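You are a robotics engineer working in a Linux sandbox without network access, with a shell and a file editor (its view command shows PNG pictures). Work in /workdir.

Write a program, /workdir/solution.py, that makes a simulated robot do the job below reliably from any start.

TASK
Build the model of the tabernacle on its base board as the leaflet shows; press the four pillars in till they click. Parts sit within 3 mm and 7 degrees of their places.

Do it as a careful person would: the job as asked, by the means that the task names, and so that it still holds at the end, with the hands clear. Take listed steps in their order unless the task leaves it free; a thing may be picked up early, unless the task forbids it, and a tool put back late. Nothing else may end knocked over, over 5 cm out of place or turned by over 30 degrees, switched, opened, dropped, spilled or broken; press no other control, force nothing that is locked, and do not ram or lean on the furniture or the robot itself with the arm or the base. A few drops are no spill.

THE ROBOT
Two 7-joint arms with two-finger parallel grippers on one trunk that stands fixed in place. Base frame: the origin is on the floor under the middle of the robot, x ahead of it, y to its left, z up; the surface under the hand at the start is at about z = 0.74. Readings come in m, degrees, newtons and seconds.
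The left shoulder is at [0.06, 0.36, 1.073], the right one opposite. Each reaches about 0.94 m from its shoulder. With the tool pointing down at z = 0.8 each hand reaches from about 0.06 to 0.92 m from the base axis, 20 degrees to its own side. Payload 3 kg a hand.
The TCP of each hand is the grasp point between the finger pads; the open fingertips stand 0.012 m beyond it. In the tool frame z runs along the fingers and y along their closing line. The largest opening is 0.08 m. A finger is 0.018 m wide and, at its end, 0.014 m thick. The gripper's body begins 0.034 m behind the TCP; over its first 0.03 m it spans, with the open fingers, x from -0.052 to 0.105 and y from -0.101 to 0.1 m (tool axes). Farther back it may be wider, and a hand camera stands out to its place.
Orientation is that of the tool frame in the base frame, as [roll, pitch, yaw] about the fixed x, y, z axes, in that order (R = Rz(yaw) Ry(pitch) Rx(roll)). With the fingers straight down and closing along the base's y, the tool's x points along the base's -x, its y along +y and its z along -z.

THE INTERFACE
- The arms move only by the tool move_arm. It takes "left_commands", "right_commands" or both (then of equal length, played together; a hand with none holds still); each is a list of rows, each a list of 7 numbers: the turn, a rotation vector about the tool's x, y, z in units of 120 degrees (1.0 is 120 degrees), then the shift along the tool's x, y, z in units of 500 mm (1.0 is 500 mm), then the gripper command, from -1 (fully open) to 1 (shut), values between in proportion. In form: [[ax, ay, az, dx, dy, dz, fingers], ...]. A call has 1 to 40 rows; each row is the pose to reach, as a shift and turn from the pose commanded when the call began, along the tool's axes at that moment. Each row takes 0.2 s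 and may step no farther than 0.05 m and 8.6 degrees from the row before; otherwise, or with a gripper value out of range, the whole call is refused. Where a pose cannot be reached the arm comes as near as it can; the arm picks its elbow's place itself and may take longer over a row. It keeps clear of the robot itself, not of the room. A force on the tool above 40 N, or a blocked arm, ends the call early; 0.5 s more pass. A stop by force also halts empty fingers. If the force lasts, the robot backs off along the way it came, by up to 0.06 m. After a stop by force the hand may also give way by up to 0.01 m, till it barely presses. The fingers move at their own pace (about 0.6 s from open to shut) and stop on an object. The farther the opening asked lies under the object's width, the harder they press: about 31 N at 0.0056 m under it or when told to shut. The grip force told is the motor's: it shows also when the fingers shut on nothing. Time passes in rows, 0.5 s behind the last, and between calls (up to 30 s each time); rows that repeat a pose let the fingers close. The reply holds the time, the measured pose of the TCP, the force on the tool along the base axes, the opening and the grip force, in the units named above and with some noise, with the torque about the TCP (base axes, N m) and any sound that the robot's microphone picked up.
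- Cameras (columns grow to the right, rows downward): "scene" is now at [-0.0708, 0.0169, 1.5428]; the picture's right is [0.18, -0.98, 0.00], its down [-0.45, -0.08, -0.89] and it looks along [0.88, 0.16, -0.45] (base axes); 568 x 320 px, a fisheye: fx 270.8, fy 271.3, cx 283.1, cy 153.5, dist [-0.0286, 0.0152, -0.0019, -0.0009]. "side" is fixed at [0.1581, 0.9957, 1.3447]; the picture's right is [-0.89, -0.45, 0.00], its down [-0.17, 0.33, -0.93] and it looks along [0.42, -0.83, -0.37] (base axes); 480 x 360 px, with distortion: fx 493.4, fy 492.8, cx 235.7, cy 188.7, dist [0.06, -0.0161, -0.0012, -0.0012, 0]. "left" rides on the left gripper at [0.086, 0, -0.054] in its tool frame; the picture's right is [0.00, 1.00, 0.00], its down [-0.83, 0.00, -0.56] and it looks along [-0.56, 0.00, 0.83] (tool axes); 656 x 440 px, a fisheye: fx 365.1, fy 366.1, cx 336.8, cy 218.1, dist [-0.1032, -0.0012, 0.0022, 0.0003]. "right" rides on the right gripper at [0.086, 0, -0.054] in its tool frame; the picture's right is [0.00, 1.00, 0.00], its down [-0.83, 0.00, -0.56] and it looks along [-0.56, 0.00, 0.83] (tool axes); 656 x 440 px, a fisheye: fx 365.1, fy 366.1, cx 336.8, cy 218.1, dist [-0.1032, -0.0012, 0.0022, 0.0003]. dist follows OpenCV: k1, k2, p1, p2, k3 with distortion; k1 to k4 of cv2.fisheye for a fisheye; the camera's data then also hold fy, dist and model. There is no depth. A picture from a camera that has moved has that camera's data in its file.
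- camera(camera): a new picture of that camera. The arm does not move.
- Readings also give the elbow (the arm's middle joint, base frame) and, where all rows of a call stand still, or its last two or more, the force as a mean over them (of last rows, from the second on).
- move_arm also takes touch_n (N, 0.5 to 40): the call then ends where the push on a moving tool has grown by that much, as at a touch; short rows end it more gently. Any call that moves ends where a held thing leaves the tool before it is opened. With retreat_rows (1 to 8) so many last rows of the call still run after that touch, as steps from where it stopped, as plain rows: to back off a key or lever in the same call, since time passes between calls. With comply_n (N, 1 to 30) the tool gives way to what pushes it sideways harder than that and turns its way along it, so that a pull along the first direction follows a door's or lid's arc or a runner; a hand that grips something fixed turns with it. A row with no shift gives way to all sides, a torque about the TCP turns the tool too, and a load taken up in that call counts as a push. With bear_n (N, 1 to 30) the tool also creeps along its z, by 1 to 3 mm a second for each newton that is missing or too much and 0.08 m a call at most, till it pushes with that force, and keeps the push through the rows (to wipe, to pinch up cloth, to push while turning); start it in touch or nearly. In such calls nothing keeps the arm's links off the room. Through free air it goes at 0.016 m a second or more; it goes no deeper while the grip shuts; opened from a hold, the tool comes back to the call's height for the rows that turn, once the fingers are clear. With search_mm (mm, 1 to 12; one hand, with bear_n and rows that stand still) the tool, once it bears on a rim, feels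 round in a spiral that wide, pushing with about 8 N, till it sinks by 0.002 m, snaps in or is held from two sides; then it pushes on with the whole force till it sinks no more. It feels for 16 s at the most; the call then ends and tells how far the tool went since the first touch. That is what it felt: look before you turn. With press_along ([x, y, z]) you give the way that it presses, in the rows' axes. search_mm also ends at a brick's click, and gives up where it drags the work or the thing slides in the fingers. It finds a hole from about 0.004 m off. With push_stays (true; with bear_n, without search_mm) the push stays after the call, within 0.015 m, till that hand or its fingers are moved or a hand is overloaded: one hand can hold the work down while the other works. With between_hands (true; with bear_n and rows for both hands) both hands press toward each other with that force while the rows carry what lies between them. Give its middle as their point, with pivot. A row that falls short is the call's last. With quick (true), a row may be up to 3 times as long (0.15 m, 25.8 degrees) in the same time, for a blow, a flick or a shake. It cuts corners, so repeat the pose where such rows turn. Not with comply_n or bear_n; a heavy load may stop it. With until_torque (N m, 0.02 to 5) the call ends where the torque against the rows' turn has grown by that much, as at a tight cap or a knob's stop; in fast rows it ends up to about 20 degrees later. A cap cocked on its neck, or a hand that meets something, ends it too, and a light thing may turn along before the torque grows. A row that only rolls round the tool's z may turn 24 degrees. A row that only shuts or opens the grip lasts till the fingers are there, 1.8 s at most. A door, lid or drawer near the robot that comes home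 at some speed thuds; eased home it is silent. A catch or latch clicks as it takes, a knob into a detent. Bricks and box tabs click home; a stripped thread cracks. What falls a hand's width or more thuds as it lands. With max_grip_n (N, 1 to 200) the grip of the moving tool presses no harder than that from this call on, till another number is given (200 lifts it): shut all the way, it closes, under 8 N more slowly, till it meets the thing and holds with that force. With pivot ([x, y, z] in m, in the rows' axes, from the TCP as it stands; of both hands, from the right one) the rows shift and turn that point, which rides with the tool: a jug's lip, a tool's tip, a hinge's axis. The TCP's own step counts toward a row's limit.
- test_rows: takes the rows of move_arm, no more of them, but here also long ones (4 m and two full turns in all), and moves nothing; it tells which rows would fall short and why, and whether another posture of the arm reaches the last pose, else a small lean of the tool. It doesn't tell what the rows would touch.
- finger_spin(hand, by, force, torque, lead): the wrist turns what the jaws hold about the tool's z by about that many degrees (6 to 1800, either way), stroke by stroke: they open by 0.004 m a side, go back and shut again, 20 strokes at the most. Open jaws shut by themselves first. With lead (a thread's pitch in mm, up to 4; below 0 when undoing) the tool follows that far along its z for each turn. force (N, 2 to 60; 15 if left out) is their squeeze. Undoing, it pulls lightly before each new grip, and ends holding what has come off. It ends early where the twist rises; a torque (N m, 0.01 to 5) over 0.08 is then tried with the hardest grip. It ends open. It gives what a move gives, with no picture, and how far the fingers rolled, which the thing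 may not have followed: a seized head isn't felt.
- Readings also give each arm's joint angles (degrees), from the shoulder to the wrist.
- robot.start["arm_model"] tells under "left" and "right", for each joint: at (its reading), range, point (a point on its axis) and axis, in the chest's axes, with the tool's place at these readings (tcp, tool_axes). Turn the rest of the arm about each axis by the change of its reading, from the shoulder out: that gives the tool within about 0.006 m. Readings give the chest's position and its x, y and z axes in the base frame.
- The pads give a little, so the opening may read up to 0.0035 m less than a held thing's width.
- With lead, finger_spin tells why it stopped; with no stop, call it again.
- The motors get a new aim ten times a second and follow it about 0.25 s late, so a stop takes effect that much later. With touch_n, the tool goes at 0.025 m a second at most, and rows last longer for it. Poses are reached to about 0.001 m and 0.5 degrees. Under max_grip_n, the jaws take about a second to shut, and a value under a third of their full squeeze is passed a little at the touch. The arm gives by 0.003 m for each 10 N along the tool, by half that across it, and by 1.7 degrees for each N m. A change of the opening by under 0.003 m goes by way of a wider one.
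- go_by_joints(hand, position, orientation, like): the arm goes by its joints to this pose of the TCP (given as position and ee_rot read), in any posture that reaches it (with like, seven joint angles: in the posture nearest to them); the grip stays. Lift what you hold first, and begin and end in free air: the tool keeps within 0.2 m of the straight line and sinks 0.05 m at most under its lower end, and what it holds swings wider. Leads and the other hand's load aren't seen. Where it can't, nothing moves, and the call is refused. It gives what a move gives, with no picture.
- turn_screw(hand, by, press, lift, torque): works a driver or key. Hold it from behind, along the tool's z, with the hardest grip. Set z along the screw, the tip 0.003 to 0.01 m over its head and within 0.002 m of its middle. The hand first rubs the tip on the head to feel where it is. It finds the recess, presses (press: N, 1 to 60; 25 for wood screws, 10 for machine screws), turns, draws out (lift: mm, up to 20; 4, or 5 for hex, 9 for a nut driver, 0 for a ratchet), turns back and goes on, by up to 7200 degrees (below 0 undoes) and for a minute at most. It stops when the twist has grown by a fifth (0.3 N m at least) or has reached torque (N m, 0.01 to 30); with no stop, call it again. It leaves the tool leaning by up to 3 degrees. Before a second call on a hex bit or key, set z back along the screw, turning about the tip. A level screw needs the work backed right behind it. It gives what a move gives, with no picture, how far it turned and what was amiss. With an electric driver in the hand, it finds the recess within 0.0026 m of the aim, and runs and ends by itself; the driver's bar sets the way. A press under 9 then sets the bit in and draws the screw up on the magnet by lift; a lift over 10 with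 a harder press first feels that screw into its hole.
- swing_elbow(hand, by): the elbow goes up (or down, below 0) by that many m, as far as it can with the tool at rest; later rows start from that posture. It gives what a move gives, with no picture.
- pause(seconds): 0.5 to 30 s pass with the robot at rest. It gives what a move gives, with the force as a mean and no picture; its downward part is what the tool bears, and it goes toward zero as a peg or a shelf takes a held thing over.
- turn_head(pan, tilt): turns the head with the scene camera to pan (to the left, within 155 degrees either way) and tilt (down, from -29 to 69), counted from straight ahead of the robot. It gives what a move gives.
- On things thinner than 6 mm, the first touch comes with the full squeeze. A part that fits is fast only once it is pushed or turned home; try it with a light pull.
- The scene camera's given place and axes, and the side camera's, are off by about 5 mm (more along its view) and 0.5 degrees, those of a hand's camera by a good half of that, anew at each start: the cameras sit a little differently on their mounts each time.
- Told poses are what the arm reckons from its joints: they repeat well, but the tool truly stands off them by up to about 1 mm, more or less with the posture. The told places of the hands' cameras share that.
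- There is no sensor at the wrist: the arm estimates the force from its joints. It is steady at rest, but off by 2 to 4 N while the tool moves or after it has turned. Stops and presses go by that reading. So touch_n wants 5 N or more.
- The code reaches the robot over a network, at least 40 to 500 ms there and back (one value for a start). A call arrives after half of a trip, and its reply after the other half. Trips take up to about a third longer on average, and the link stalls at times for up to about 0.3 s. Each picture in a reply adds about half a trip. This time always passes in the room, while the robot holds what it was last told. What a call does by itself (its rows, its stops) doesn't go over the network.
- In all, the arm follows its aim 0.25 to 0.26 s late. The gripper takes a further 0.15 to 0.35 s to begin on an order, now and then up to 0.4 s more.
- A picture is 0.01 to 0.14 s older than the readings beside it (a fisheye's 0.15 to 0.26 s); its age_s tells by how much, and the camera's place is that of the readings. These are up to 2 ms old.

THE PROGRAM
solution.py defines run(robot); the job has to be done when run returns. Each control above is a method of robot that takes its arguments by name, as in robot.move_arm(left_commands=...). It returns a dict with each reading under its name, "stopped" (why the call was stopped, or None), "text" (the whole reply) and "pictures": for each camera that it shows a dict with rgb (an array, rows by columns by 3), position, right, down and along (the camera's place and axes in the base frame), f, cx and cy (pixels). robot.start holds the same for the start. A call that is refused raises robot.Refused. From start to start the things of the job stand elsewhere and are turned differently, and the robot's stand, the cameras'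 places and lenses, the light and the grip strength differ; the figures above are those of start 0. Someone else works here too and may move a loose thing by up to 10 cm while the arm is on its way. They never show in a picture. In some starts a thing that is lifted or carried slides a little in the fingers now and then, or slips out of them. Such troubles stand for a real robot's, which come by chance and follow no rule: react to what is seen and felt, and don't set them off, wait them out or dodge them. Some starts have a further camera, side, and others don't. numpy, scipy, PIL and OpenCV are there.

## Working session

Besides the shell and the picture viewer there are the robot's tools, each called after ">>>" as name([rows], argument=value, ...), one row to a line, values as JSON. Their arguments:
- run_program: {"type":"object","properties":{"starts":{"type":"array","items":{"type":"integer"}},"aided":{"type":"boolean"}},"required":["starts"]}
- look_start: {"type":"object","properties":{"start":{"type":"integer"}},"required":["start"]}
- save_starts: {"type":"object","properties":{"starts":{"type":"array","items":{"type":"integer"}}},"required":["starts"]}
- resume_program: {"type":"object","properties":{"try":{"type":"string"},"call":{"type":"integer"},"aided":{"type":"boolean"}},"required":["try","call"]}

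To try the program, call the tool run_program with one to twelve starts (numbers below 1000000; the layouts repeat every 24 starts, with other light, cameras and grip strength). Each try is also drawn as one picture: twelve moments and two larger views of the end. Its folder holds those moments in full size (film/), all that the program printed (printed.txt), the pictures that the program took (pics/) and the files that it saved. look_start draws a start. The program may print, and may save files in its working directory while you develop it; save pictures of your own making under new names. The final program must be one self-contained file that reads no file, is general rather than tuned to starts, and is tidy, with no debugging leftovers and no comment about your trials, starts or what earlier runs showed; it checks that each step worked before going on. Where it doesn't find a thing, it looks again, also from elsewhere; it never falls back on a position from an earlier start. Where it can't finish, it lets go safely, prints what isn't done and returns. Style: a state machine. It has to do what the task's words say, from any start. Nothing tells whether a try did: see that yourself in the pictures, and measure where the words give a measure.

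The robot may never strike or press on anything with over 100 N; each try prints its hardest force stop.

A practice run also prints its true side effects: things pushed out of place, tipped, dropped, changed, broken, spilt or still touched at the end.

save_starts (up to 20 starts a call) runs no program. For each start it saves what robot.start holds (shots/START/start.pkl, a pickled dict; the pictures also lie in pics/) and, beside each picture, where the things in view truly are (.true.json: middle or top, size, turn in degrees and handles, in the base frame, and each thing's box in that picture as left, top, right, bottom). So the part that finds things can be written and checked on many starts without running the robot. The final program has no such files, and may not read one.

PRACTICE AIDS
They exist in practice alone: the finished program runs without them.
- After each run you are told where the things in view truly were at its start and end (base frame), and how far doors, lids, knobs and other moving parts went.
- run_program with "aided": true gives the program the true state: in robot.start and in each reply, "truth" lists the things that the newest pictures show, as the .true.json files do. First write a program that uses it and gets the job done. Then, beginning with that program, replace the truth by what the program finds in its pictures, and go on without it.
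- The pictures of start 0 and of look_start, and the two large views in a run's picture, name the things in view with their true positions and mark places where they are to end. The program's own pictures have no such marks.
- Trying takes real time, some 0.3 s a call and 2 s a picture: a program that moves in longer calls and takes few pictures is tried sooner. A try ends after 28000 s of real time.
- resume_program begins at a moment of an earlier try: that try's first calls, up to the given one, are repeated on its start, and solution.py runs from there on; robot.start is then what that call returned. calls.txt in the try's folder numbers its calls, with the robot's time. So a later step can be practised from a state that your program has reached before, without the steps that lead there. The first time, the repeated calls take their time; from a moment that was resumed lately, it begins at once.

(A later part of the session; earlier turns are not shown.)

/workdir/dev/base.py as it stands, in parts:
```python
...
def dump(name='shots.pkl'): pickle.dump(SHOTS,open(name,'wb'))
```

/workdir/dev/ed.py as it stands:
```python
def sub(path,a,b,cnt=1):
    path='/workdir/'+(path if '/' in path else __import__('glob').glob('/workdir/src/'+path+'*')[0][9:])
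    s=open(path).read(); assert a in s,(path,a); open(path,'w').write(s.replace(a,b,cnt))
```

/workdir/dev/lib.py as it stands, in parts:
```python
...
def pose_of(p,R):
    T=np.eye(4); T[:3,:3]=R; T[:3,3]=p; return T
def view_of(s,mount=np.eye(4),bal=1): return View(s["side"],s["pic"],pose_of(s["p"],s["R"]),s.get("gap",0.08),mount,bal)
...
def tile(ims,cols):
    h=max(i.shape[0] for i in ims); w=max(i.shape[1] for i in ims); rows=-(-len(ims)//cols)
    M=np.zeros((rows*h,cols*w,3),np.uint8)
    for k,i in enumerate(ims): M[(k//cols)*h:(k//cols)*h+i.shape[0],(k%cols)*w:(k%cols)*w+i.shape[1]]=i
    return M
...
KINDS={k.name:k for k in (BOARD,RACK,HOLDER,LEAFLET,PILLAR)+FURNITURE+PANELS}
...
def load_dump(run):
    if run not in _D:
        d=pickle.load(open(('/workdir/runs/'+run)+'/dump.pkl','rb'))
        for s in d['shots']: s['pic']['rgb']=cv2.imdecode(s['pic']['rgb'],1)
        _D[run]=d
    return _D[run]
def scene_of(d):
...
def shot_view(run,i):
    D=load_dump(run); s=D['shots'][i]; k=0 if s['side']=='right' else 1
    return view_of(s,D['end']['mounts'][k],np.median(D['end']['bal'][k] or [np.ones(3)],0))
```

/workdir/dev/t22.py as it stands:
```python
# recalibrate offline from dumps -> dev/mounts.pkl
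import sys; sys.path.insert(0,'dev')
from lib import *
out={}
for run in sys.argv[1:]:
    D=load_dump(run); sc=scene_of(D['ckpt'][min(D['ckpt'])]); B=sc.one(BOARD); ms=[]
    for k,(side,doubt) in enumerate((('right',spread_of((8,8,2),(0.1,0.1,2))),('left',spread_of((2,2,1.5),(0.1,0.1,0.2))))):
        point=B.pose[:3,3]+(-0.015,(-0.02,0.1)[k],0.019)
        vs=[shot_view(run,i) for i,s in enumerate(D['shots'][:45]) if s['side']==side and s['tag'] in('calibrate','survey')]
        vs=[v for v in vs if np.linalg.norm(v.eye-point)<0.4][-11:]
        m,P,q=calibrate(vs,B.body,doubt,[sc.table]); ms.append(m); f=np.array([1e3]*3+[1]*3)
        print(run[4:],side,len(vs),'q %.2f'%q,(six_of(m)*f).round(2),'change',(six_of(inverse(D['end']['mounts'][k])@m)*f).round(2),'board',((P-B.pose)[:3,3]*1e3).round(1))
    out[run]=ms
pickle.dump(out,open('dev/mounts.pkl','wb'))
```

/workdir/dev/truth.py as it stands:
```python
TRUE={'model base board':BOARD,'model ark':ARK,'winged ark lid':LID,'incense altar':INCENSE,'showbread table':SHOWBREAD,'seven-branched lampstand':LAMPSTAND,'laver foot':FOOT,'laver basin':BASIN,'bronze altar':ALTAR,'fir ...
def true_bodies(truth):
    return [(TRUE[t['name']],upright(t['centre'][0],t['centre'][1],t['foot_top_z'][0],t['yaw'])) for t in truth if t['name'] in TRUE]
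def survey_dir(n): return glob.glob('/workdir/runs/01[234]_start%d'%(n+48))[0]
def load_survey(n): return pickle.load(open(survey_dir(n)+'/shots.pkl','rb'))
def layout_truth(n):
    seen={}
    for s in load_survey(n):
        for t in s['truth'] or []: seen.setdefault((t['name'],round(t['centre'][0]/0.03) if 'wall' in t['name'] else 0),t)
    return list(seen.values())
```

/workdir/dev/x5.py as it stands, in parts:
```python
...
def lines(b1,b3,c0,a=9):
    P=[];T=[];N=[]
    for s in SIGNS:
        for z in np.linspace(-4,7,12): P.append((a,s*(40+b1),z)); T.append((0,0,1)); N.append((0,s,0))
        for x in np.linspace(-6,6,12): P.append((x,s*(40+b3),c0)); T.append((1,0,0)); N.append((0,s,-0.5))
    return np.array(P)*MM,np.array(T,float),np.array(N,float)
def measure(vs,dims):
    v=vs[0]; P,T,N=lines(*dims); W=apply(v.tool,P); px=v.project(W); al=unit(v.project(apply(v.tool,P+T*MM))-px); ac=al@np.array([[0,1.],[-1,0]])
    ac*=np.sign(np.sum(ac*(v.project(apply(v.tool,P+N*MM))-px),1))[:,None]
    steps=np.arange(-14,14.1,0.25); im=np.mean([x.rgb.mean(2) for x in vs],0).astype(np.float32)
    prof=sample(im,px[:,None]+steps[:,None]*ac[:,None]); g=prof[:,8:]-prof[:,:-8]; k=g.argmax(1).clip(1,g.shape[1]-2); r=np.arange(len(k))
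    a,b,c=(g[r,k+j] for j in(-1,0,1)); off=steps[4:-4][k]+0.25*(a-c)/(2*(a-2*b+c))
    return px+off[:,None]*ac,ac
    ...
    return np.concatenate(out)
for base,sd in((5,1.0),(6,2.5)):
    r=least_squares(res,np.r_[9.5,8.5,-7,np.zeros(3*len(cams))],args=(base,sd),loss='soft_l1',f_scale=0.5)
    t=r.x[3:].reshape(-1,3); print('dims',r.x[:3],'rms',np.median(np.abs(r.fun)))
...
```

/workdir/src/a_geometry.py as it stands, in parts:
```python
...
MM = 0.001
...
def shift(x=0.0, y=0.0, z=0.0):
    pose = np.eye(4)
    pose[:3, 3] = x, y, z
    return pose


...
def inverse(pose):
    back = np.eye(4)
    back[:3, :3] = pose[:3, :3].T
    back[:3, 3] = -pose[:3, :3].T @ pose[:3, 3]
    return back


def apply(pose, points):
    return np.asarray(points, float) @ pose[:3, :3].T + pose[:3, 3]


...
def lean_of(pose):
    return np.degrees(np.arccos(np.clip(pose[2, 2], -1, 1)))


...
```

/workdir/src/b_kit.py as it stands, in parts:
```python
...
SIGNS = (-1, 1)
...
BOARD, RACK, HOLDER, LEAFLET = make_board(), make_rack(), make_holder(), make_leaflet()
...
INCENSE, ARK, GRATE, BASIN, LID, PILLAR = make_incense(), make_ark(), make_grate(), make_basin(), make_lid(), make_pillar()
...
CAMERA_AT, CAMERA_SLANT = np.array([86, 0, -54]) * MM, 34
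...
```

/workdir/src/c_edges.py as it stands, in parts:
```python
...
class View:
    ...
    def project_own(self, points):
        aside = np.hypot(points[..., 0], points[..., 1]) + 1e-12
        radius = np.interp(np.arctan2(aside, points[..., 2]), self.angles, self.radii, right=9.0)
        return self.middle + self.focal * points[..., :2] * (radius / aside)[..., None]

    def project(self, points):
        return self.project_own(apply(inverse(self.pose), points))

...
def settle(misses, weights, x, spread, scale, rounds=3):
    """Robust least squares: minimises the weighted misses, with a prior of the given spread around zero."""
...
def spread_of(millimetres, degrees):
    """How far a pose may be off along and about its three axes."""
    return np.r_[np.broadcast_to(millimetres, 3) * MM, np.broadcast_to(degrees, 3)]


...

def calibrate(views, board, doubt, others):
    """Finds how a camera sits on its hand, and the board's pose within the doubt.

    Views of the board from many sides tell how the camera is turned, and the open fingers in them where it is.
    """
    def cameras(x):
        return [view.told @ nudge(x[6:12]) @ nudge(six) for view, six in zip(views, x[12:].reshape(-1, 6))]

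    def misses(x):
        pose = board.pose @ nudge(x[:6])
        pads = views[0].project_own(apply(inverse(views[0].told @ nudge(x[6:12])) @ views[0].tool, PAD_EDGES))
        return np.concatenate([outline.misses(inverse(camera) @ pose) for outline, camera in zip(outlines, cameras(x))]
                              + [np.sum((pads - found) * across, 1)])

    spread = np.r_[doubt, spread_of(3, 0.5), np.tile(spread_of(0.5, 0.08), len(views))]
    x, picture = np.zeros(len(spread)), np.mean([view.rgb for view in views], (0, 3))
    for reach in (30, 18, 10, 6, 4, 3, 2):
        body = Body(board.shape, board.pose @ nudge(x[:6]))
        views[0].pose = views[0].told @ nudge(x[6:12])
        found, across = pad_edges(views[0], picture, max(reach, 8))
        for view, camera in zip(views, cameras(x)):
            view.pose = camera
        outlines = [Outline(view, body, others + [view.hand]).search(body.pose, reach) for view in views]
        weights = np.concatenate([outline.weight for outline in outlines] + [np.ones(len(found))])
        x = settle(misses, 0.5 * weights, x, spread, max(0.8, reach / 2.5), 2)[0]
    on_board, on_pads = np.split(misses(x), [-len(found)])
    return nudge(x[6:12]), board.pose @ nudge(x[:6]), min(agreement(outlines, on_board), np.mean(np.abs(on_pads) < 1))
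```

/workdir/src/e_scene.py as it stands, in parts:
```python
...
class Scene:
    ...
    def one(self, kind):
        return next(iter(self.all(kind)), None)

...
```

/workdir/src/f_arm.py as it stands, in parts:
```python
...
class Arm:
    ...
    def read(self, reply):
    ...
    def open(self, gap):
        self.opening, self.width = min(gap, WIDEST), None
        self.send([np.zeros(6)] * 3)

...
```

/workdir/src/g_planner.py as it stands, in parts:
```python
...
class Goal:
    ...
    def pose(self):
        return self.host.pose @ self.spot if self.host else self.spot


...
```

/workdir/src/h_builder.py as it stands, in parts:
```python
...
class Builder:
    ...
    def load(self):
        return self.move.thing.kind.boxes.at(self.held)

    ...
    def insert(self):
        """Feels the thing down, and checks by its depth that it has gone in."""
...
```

```bash
cd /workdir; cat > dev/x7.py <<'E'
import sys; sys.path.insert(0,'dev')
from lib import *
np.set_printoptions(precision=2)
for run in ['023_start%d'%n for n in (72,73,74,75,77,79,80,81,82,83)]:
    D=pickle.load(open('runs/'+run+'/dump.pkl','rb'))
    for side in('right','left'):
        S=[s for s in D['shots'] if s['side']==side]
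        d=np.array([(np.array(s['pic']['position'])-s['p']-s['R']@CAMERA_AT)*1e3 for s in S])
        print(run,side,len(S),d.mean(0),d.std(0))
        if run[-2:]=='83' and side=='left':
            for s,x in list(zip(S,d))[::3]: print('     ',s['tag'],s['p'],x)
E
python3 dev/x7.py; cat start0/pics/000_left.json | tr -d ' \n'
```

```text
023_start72 right 106 [-0.45 -0.33  0.46] [0.18 0.21 0.16]
023_start72 left 22 [ 1.44 -0.18  0.46] [0.24 0.21 0.23]
023_start73 right 93 [-0.43 -0.53  0.52] [0.18 0.22 0.14]
023_start73 left 37 [1.98 0.39 0.52] [0.22 0.16 0.17]
023_start74 right 113 [-0.63 -0.42  0.54] [0.21 0.22 0.17]
023_start74 left 16 [ 2.09 -0.32  0.58] [0.18 0.19 0.19]
023_start75 right 100 [-0.08  0.4   0.47] [0.2  0.17 0.15]
023_start75 left 14 [-0.6  -1.35  0.43] [0.25 0.18 0.18]
023_start77 right 108 [-0.62 -0.26  0.55] [0.18 0.19 0.16]
023_start77 left 11 [ 1.58 -0.34  0.29] [0.58 0.46 0.23]
023_start79 right 61 [-0.78 -0.16  0.56] [0.19 0.22 0.18]
023_start79 left 14 [ 1.81 -0.97  0.53] [0.27 0.17 0.16]
023_start80 right 108 [-0.55 -0.05  0.47] [0.23 0.21 0.16]
023_start80 left 41 [ 1.1  -0.97  0.46] [0.18 0.19 0.15]
023_start81 right 111 [-0.16  0.5   0.49] [0.2  0.22 0.13]
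023_start81 left 36 [-1.02 -1.4   0.53] [0.18 0.21 0.16]
023_start82 right 94 [0.01 0.47 0.45] [0.2  0.22 0.17]
023_start82 left 12 [-1.22 -0.93  0.54] [0.15 0.14 0.17]
023_start83 right 89 [-0.79  0.05  0.59] [0.23 0.19 0.13]
023_start83 left 48 [ 1.46 -1.65  0.61] [0.17 0.15 0.16]
      survey [0.58 0.08 0.97] [ 1.29 -1.59  0.61]
      calibrate [ 0.69 -0.    0.87] [ 1.65 -1.6   0.68]
      calibrate [0.67 0.05 0.9 ] [ 1.13 -1.86  0.65]
      approach [ 0.57 -0.08  0.79] [ 1.67 -1.74  0.5 ]
      align [0.74 0.01 0.81] [ 1.62 -1.82  0.47]
      grasp [0.67 0.18 0.82] [ 1.71 -1.48  0.95]
      grasp [0.58 0.18 0.82] [ 1.56 -1.55  0.57]
      check [0.74 0.01 0.86] [ 1.27 -1.38  0.75]
      carry [0.69 0.05 0.92] [ 1.64 -1.65  0.7 ]
      check [0.7  0.05 0.86] [ 1.64 -1.88  0.78]
      carry [0.65 0.01 0.93] [ 1.3  -1.47  0.7 ]
      approach [0.72 0.18 0.85] [ 1.44 -1.7   0.7 ]
      align [ 0.65 -0.1   0.84] [ 1.16 -1.57  0.3 ]
      align [ 0.65 -0.1   0.84] [ 1.46 -1.51  0.45]
      align [ 0.64 -0.11  0.84] [ 1.41 -1.53  0.45]
      align [ 0.64 -0.11  0.84] [ 1.38 -1.4   0.46]
{"position":[0.5578,0.1931,1.0675],"right":[-0.0011,1.0,0.0004],"down":[0.8265,0.0007,0.5629],"along":[0.5629,0.001,-0.8265],"f":365.1,"cx":336.8,"cy":218.1,"fy":366.1,"dist":[-0.1032,-0.0012,0.0022,0.0003],"model":"fisheye","age_s":0.212}
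```

```bash
cd /workdir; python3 - <<'E'
import sys; sys.path.insert(0,'dev')
from ed import sub
sub('c',"self.told = shift(*picture['position'])","self.told = shift(*apply(tool, CAMERA_AT))")
E
export OMP_NUM_THREADS=1; (python3 dev/t22.py 023_start{72,73,74,75,77,79,80,81,82,83} > /tmp/a.txt &  sed 's/r=least_squares(res,np.r_\[9.5/r=least_squares(res,np.r_[9.5/; s/for base,sd in((5,1.0),(6,2.5))/for base,sd in((6,2.5),)/' dev/x5.py > dev/x5b.py; python3 dev/x5b.py; wait); cat /tmp/a.txt
```

```text
dims [ 8.924  8.644 -5.337] rms 0.1168762662151254
right [ 0.494  0.649 -0.98 ] [2.325 1.316 2.428]
left [-0.902  0.748  0.149] [1.767 1.81  1.684]
start72 right 10 q 0.87 [ 0.65  0.65 -1.49  0.05  0.21  0.02] change [-0.2  -0.03 -0.71 -0.01  0.01 -0.03] board [-1.1 -0.1  0.3]
start72 left 9 q 0.84 [-0.49  0.27 -0.57 -0.17 -0.08 -0.27] change [-0.16 -0.54  0.23 -0.02  0.01 -0.01] board [-1.2  0.1 -0.9]
start73 right 10 q 0.86 [-0.05 -0.89 -6.19  0.23  0.34 -0.03] change [-0.29 -0.14 -0.51 -0.02  0.01  0.06] board [-1.6  0.1 -0.2]
start73 left 9 q 0.82 [-1.38  1.46 -0.71 -0.04 -0.15 -0.09] change [-0.22 -0.07 -0.57 -0.01  0.02 -0.04] board [-1.8 -0.2 -0.1]
start74 right 9 q 0.87 [-0.01  0.92  1.97 -0.54 -0.26 -0.08] change [-0.28 -0.39  0.19  0.01  0.03 -0.01] board [-2.   0.8 -1. ]
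start74 left 7 q 0.82 [ 1.49  2.16  2.25 -0.11 -0.01 -0.01] change [-0.35 -0.26 -0.4  -0.02  0.05 -0.06] board [-1.9  0.5 -0.3]
start75 right 10 q 0.87 [ 1.67  1.28 -1.31  0.18 -0.12 -0.09] change [-0.04 -0.21 -0.48 -0.    0.01 -0.09] board [ 0.6  1.3 -0.1]
start75 left 8 q 0.84 [ 0.96 -1.69 -0.03  0.22  0.04  0.  ] change [-0.3  -0.31 -0.4  -0.02  0.    0.01] board [ 0.5  1.2 -0.2]
start77 right 11 q 0.87 [ 3.97 -0.59  0.38 -0.    0.4   0.21] change [-0.07 -0.26 -0.32 -0.01  0.   -0.02] board [-1.6  0.8 -0.3]
start77 left 7 q 0.82 [-2.2   3.42 -1.79  0.12  0.09 -0.19] change [-0.43 -0.78 -0.62 -0.03  0.06 -0.09] board [-1.3  0.5  0.1]
start79 right 11 q 0.85 [-1.05  0.01 -2.59 -0.18  0.23 -0.04] change [-0.24  0.07 -0.91 -0.    0.02  0.02] board [-2.2  0.8 -0. ]
start79 left 9 q 0.81 [ 2.92  0.26  2.81  0.08  0.36 -0.09] change [-0.3   0.38 -1.65 -0.    0.03 -0.07] board [-2.   1.1  1.1]
start80 right 10 q 0.60 [ 1.12  0.23  1.2  -0.16  0.47 -0.1 ] change [-0.38  0.   -0.39  0.02  0.04  0.02] board [-0.6 -0.4  0. ]
start80 left 9 q 0.83 [ 0.67 -0.4  -0.36 -0.3  -0.13 -0.08] change [-0.49 -0.61  0.51 -0.02  0.04 -0.03] board [-0.8  1.  -1.2]
start81 right 10 q 0.86 [ 0.19 -1.63 -3.41 -0.14 -0.03  0.14] change [-0.16 -0.61  0.16 -0.05  0.01 -0.02] board [ 1.1  2.7 -0.7]
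start81 left 9 q 0.80 [-0.52 -0.54  3.69 -0.15  0.23  0.15] change [-0.06 -0.27 -0.5  -0.01 -0.02  0.02] board [ 0.8  1.4 -0.3]
start82 right 11 q 0.87 [ 2.24  0.54  2.16 -0.08  0.26 -0.34] change [-0.3  -0.34 -0.3  -0.02  0.01 -0.05] board [ 1.1  1.  -0.4]
start82 left 9 q 0.84 [ 4.42  0.91 -1.79 -0.12 -0.01 -0.34] change [ 0.05 -0.34 -0.27 -0.01 -0.03  0.04] board [ 1.   0.8 -0.4]
start83 right 10 q 0.88 [-0.76 -0.23  0.37  0.13  0.17  0.06] change [-0.08 -0.37 -0.2  -0.03  0.    0.01] board [-1.4  1.2 -0.6]
start83 left 9 q 0.85 [ 1.08 -1.75 -1.13 -0.39  0.12  0.04] change [-0.09 -0.07 -0.79 -0.02  0.01 -0.04] board [-1.4  1.7  0.1]
```

```bash
cd /workdir; cat > dev/x8.py <<'E'
import sys; sys.path.insert(0,'dev')
from lib import *
import lib
from scipy.optimize import least_squares
src=open('src/c_edges.py').read(); src=src[src.index('def calibrate('):].replace('np.ones(len(found))','np.zeros(len(found))'); exec(src,vars(lib))
exec(open('dev/x5.py').read().split('cams=[]')[0].split('least_squares\n')[1])
cams=[]
for n in (72,73,74,75,77,79,80,81,82,83):
    run='023_start%d'%n; D=load_dump(run); sc=scene_of(D['ckpt'][min(D['ckpt'])]); B=sc.one(BOARD)
    for k,side in enumerate(('right','left')):
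        point=B.pose[:3,3]+(-0.015,(-0.02,0.1)[k],0.019)
        vs=[shot_view(run,i) for i,s in enumerate(D['shots'][:45]) if s['side']==side and s['tag'] in('calibrate','survey')]
        vs=[v for v in vs if np.linalg.norm(v.eye-point)<0.4][-11:]
        m,P,q=lib.calibrate(vs,B.body,spread_of((8,8,2),(0.1,0.1,2)),[sc.table]); v=vs[0]; v.pose=v.told@m
        f,ac=measure(vs,(9.5,9,-5)); cams.append((run,side,v,f,ac,inverse(v.tool)@v.pose,P[2,3]))
def res(x):
    P,_,_=lines(*x[:3]); out=[]
    for c,t in zip(cams,x[3:].reshape(-1,3)):
        C=c[5].copy(); C[:3,3]+=t*MM
        out.append(np.sum((c[2].project_own(apply(inverse(C),P))-c[3])*c[4],1)); out.append(t*0.3)
    return np.concatenate(out)
r=least_squares(res,np.r_[9.5,8.5,-7,np.zeros(3*len(cams))],loss='soft_l1',f_scale=0.5)
t=r.x[3:].reshape(-1,3); print('dims',r.x[:3],t.mean(0),t.std(0))
for c,tt,f in zip(cams,t,r.fun.reshape(len(cams),-1)): print(c[0][4:],c[1],tt.round(1),f[:48].reshape(4,12).mean(1).round(1),f[:48].std().round(2),'z %.1f'%(c[6]*1e3))
E
export OMP_NUM_THREADS=1; python3 dev/x8.py
```

```text
dims [ 9.322  9.456 -4.751] [-0.032 -0.231 -0.057] [0.077 0.18  0.265]
start72 right [-0.  -0.3 -0.2] [ 0. -0. -0.  0.] 0.15 z 741.1
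start72 left [-0.2 -0.   0.1] [-0.1  0.1  0.1 -0.1] 0.17 z 740.3
start73 right [-0.1 -0.4 -0.4] [-0.  0.  0. -0.] 0.13 z 739.8
start73 left [ 0.  -0.2 -0.2] [-0.  0.  0. -0.] 0.15 z 740.1
start74 right [ 0.1 -0.4  0. ] [-0.1  0.1  0.1 -0.1] 0.17 z 739.8
start74 left [-0.1 -0.1  0.2] [ 0. -0. -0.  0.] 0.12 z 740.7
start75 right [ 0.  -0.  -0.2] [ 0. -0. -0.  0.] 0.16 z 740.3
start75 left [-0.1 -0.2  0.2] [-0.   0.1  0.  -0.1] 0.14 z 740.6
start77 right [-0.1 -0.1 -0. ] [ 0. -0. -0.  0.] 0.18 z 740.3
start77 left [ 0.1 -0.4 -0.7] [-0.2  0.2  0.1 -0.2] 0.23 z 740.1
start79 right [ 0.  -0.3 -0.2] [-0.  0.  0. -0.] 0.16 z 740.0
start79 left [-0.2 -0.2 -0.3] [-0.  0. -0. -0.] 0.13 z 741.0
start80 right [ 0.1 -0.7  0.3] [-0.1  0.2  0.1 -0.2] 0.22 z 740.9
start80 left [ 0.  -0.5  0.1] [-0.1  0.2  0.1 -0.2] 0.21 z 739.6
start81 right [-0.1 -0.2  0.4] [-0.1  0.1  0.1 -0.1] 0.16 z 740.3
start81 left [-0.1 -0.2 -0.2] [-0.1  0.2  0.1 -0.2] 0.23 z 740.2
start82 right [-0.  -0.3  0.2] [-0.1  0.1  0.1 -0.1] 0.15 z 740.3
start82 left [-0.  -0.   0.1] [-0.  0.  0. -0.] 0.14 z 740.4
start83 right [-0.  -0.1 -0.1] [ 0.1 -0.1 -0.1  0.1] 0.16 z 740.4
start83 left [ 0.   0.1 -0.2] [ 0.1 -0.1 -0.1  0.1] 0.2 z 741.1
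```

```bash
cd /workdir; python3 - <<'E'
import sys; sys.path.insert(0,'dev')
from ed import sub
sub('b',"((9, side * 49.6, 2 + k), (k, side * 49.2, -5))","((9, side * 49.35, 2 + k), (k, side * 49.4, -4.75))")
sub('c',"""        weights = np.concatenate([outline.weight for outline in outlines] + [np.ones(len(found))])
        x = settle(misses, 0.5 * weights, x, spread, max(0.8, reach / 2.5), 2)[0]
""","""        weights = np.concatenate([outline.weight for outline in outlines])
        scales = np.maximum(reach / 2.5, np.r_[np.full(len(weights), 0.8), np.full(len(found), 3)])
        x = settle(misses, np.r_[0.5 * weights, np.ones(len(found))], x, spread, scales, 2)[0]
""")
sub('h',"spread_of((1, 1, 0.3), (0.1, 0.1, 0.2))","spread_of((2, 2, 1), (0.1, 0.1, 0.2))")
E
cat > dev/t23.py <<'E'
# in-hand: nominal - true (world), over all held shots; flags changes
import sys; sys.path.insert(0,'dev')
from lib import *
np.set_printoptions(precision=1)
for run in sys.argv[1:]:
  D=pickle.load(open('runs/'+run+'/dump.pkl','rb')); n=0; seen=set()
  for i,s in enumerate(D['shots']):
    st=s['state']
    if st['held'] is None or not s['truth']: continue
    name=st['things'][st['move']['thing']][0]; kind=KINDS[name]; T=pose_of(s['p'],s['R']); N=T@inverse(st['move']['grip'])
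    c=[t for t in s['truth'] if TRUE.get(t['name']) is kind or (kind is PILLAR and 'pillar' in t['name'] and 'holder' not in t['name'])]
    if not c: continue
    t=min(c,key=lambda t:np.linalg.norm(np.array(t['centre'])-N[:3,3])); e=(t['centre']-apply(N,kind.shape.centre))*1e3; n+=1
    key=(st['move']['thing'],round(e[2]/2))
    if (np.linalg.norm(e)>3.2 or t.get('tilt',0)-lean_of(N)>2) and np.linalg.norm(e)<25 and key not in seen: seen.add(key); print(run[4:],i,s['tag'],name,'true-nominal',e,'tool',T[:3,:3].T@e,'tilt',t.get('tilt'),'nom lean %.0f'%lean_of(N),'gap %.1f'%(s['gap']*1e3))
  print(run,n)
E
export OMP_NUM_THREADS=1; python3 dev/t22.py 023_start{72,73,74,75,77,79,80,81,82,83} > /tmp/a.txt & python3 dev/t23.py $(cd runs; ls -d 018_* 023_*); wait; cut -c1-30 /tmp/a.txt | tr '\n' ' '
```

```text
018_start1 19
start11 47 carry ark true-nominal [-0.2 -3.   1. ] tool [ 3.1  0.1 -1. ] tilt 0 nom lean 0 gap 29.8
018_start11 16
start12 94 carry short wall true-nominal [ 0.7 -4.8 -1.7] tool [-4.2  0.3  2.9] tilt 2 nom lean 0 gap 4.3
start12 102 align short wall true-nominal [-0.  -5.1 -0.9] tool [-4.6 -0.6  2.2] tilt 0 nom lean 0 gap 4.3
018_start12 35
018_start15 20
018_start2 20
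start4 98 carry short wall true-nominal [ 0.1 -4.2 -1.5] tool [-4.4 -0.1  0.7] tilt 5 nom lean 0 gap 4.4
018_start4 38
023_start72 23
start73 122 align long wall true-nominal [-0.1 -0.5 -1.2] tool [-0.3 -0.1  1.3] tilt 3 nom lean 1 gap 4.5
start73 123 align long wall true-nominal [-0.4 -0.6 -0.8] tool [-0.5 -0.4  0.9] tilt 3 nom lean 0 gap 4.5
023_start73 40
start74 68 carry ark lid true-nominal [ 3.2 -0.4 -0.5] tool [3.1 0.5 1.1] tilt 1 nom lean 0 gap 11.2
023_start74 32
023_start75 20
023_start77 17
023_start79 17
023_start80 41
023_start81 47
start82 42 carry ark true-nominal [-0.3 -1.1 -3.2] tool [1.1 0.3 3.2] tilt 1 nom lean 0 gap 29.6
start82 105 carry long wall true-nominal [  0.6  -0.  -12.9] tool [-0.1 -0.6 12.9] tilt 1 nom lean 0 gap 3.8
023_start82 21
start83 22 carry bronze altar true-nominal [-0.8  0.4 -4.4] tool [0.8 0.4 4.3] tilt 0 nom lean 0 gap 39.7
start83 127 align long wall true-nominal [-1.2  0.9 -3. ] tool [ 0.9 -1.2  3. ] tilt 0 nom lean 1 gap 4.3
023_start83 44
start72 right 10 q 0.87 [ 0.63 start72 left 9 q 0.84 [-0.51   start73 right 10 q 0.86 [-0.1  start73 left 9 q 0.82 [-1.45   start74 right 9 q 0.87 [-0.09  start74 left 7 q 0.82 [ 1.46   start75 right 10 q 0.87 [ 1.67 start75 left 8 q 0.84 [ 0.9  - start77 right 11 q 0.87 [ 3.98 start77 left 7 q 0.82 [-2.31   start79 right 11 q 0.85 [-1.07 start79 left 9 q 0.81 [ 2.86   start80 right 10 q 0.87 [ 0.87 start80 left 9 q 0.83 [ 0.55 - start81 right 10 q 0.86 [ 0.17 start81 left 9 q 0.80 [-0.57 - start82 right 11 q 0.87 [ 2.17 start82 left 9 q 0.84 [ 4.44   start83 right 10 q 0.88 [-0.76 start83 left 9 q 0.85 [ 1.07 - 
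```

```bash
cd /workdir; cat >> dev/lib.py <<'E'
_M=pickle.load(open('/workdir/dev/mounts.pkl','rb')) if os.path.exists('/workdir/dev/mounts.pkl') else {}
def shot_view(run,i):
    D=load_dump(run); s=D['shots'][i]; k=0 if s['side']=='right' else 1
    return view_of(s,_M.get(run,D['end']['mounts'])[k],np.median(D['end']['bal'][k] or [np.ones(3)],0))
E
cat > dev/x9.py <<'E'
import sys; sys.path.insert(0,'dev')
from lib import *
ims=[]
for run,i in (('023_start83',124),('023_start83',119),('023_start83',113),('023_start80',104),('023_start80',99),('023_start73',118),('023_start82',105),('023_start82',106),('023_start81',135)):
    v=shot_view(run,i); s=load_dump(run)['shots'][i]; st=s['state']; kind=KINDS[st['things'][st['move']['thing']][0]]
    c=int(v.middle[0]); im=cv2.resize(np.clip(v.rgb*1.5,0,255).astype(np.uint8)[40:440,c-35:c+35,::-1],None,fx=2.8,fy=2.8,interpolation=cv2.INTER_CUBIC)
    N=v.tool@inverse(st['move']['grip']); L=kind.shape.high[0]/MM
    for x,z in [(a*L,75.6) for a in SIGNS]+[(a*L,10) for a in SIGNS]+[(a*(L-4),0) for a in SIGNS]:
        p=v.project(apply(N,np.array([x,0,z])*MM)); q=(p-[c-35,40]+0.5)*2.8-0.5
        if z>70 or apply(inverse(v.tool)@N,np.array([x,0,z])*MM)[0]>0: cv2.line(im,(5,int(q[1])),(40,int(q[1])),(0,255,0),1)
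    ims.append(im)
cv2.imwrite('v/m.png',tile(ims,9))
E
python3 dev/x9.py
```

```text
Traceback (most recent call last):
  File "/workdir/dev/x9.py", line 5, in <module>
    v=shot_view(run,i); s=load_dump(run)['shots'][i]; st=s['state']; kind=KINDS[st['things'][st['move']['thing']][0]]
  File "/workdir/dev/lib.py", line 55, in shot_view
    D=load_dump(run); s=D['shots'][i]; k=0 if s['side']=='right' else 1
                        ~~~~~~~~~~^^^
IndexError: list index out of range
```

View /workdir/v/m.png

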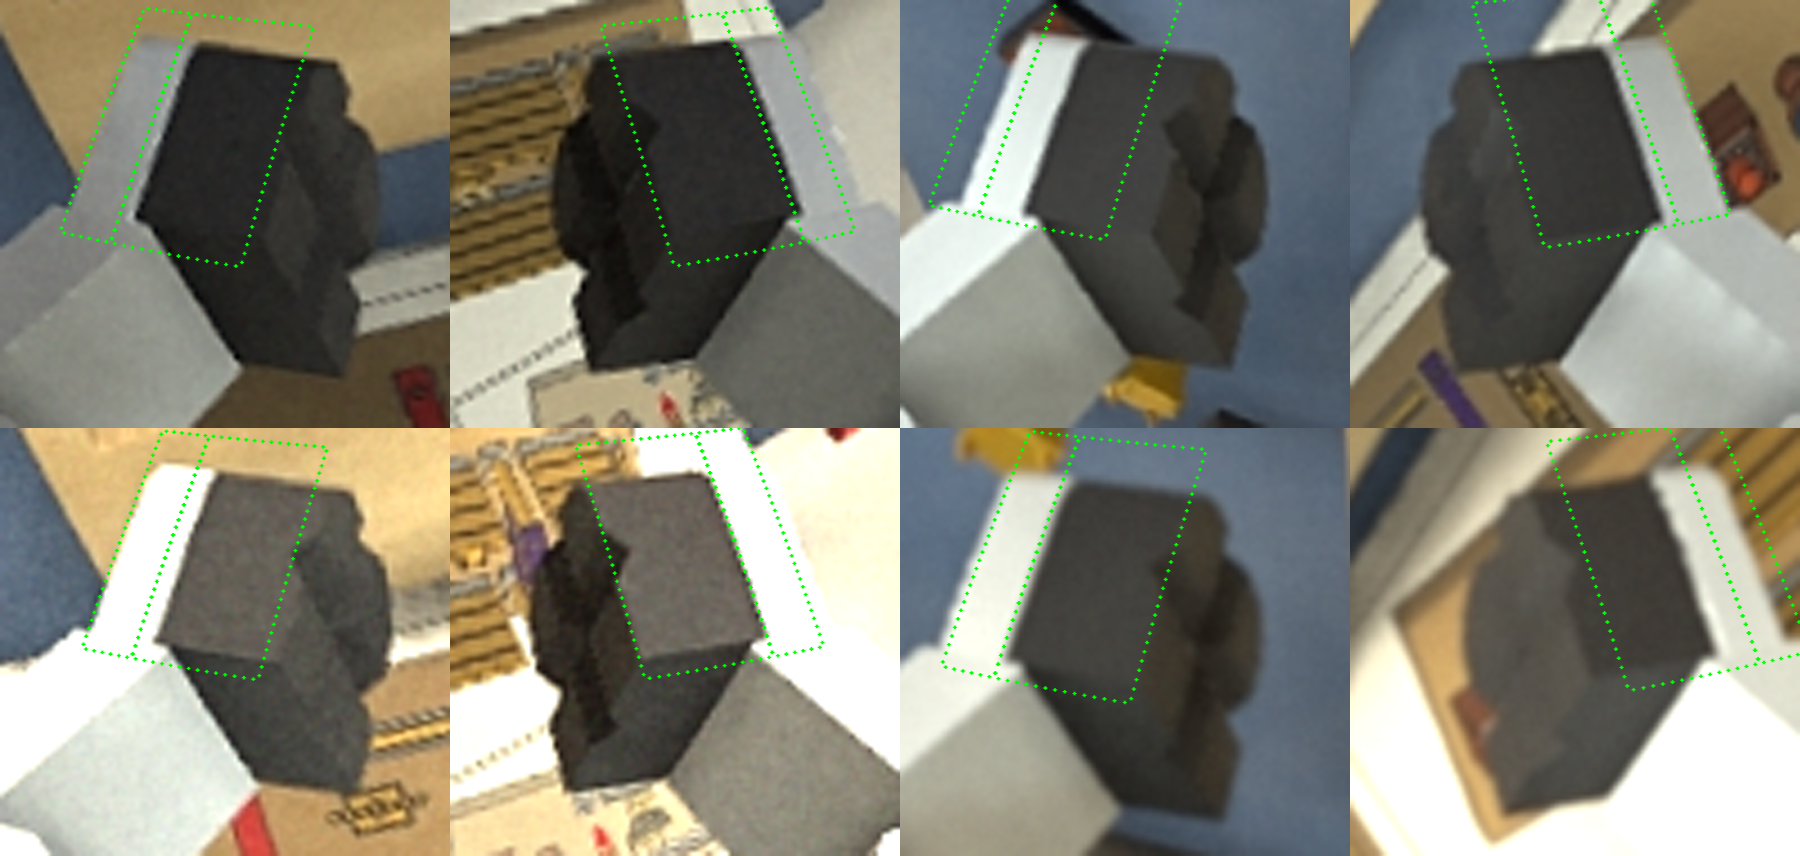

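```bash
cd /workdir; sed -i "s/('023_start82',106),//" dev/x9.py; python3 dev/x9.py; python3 dev/lg.py 023_start82 640 2000 f | tail -8 | cut -c1-330
```

```text
(no output)
```

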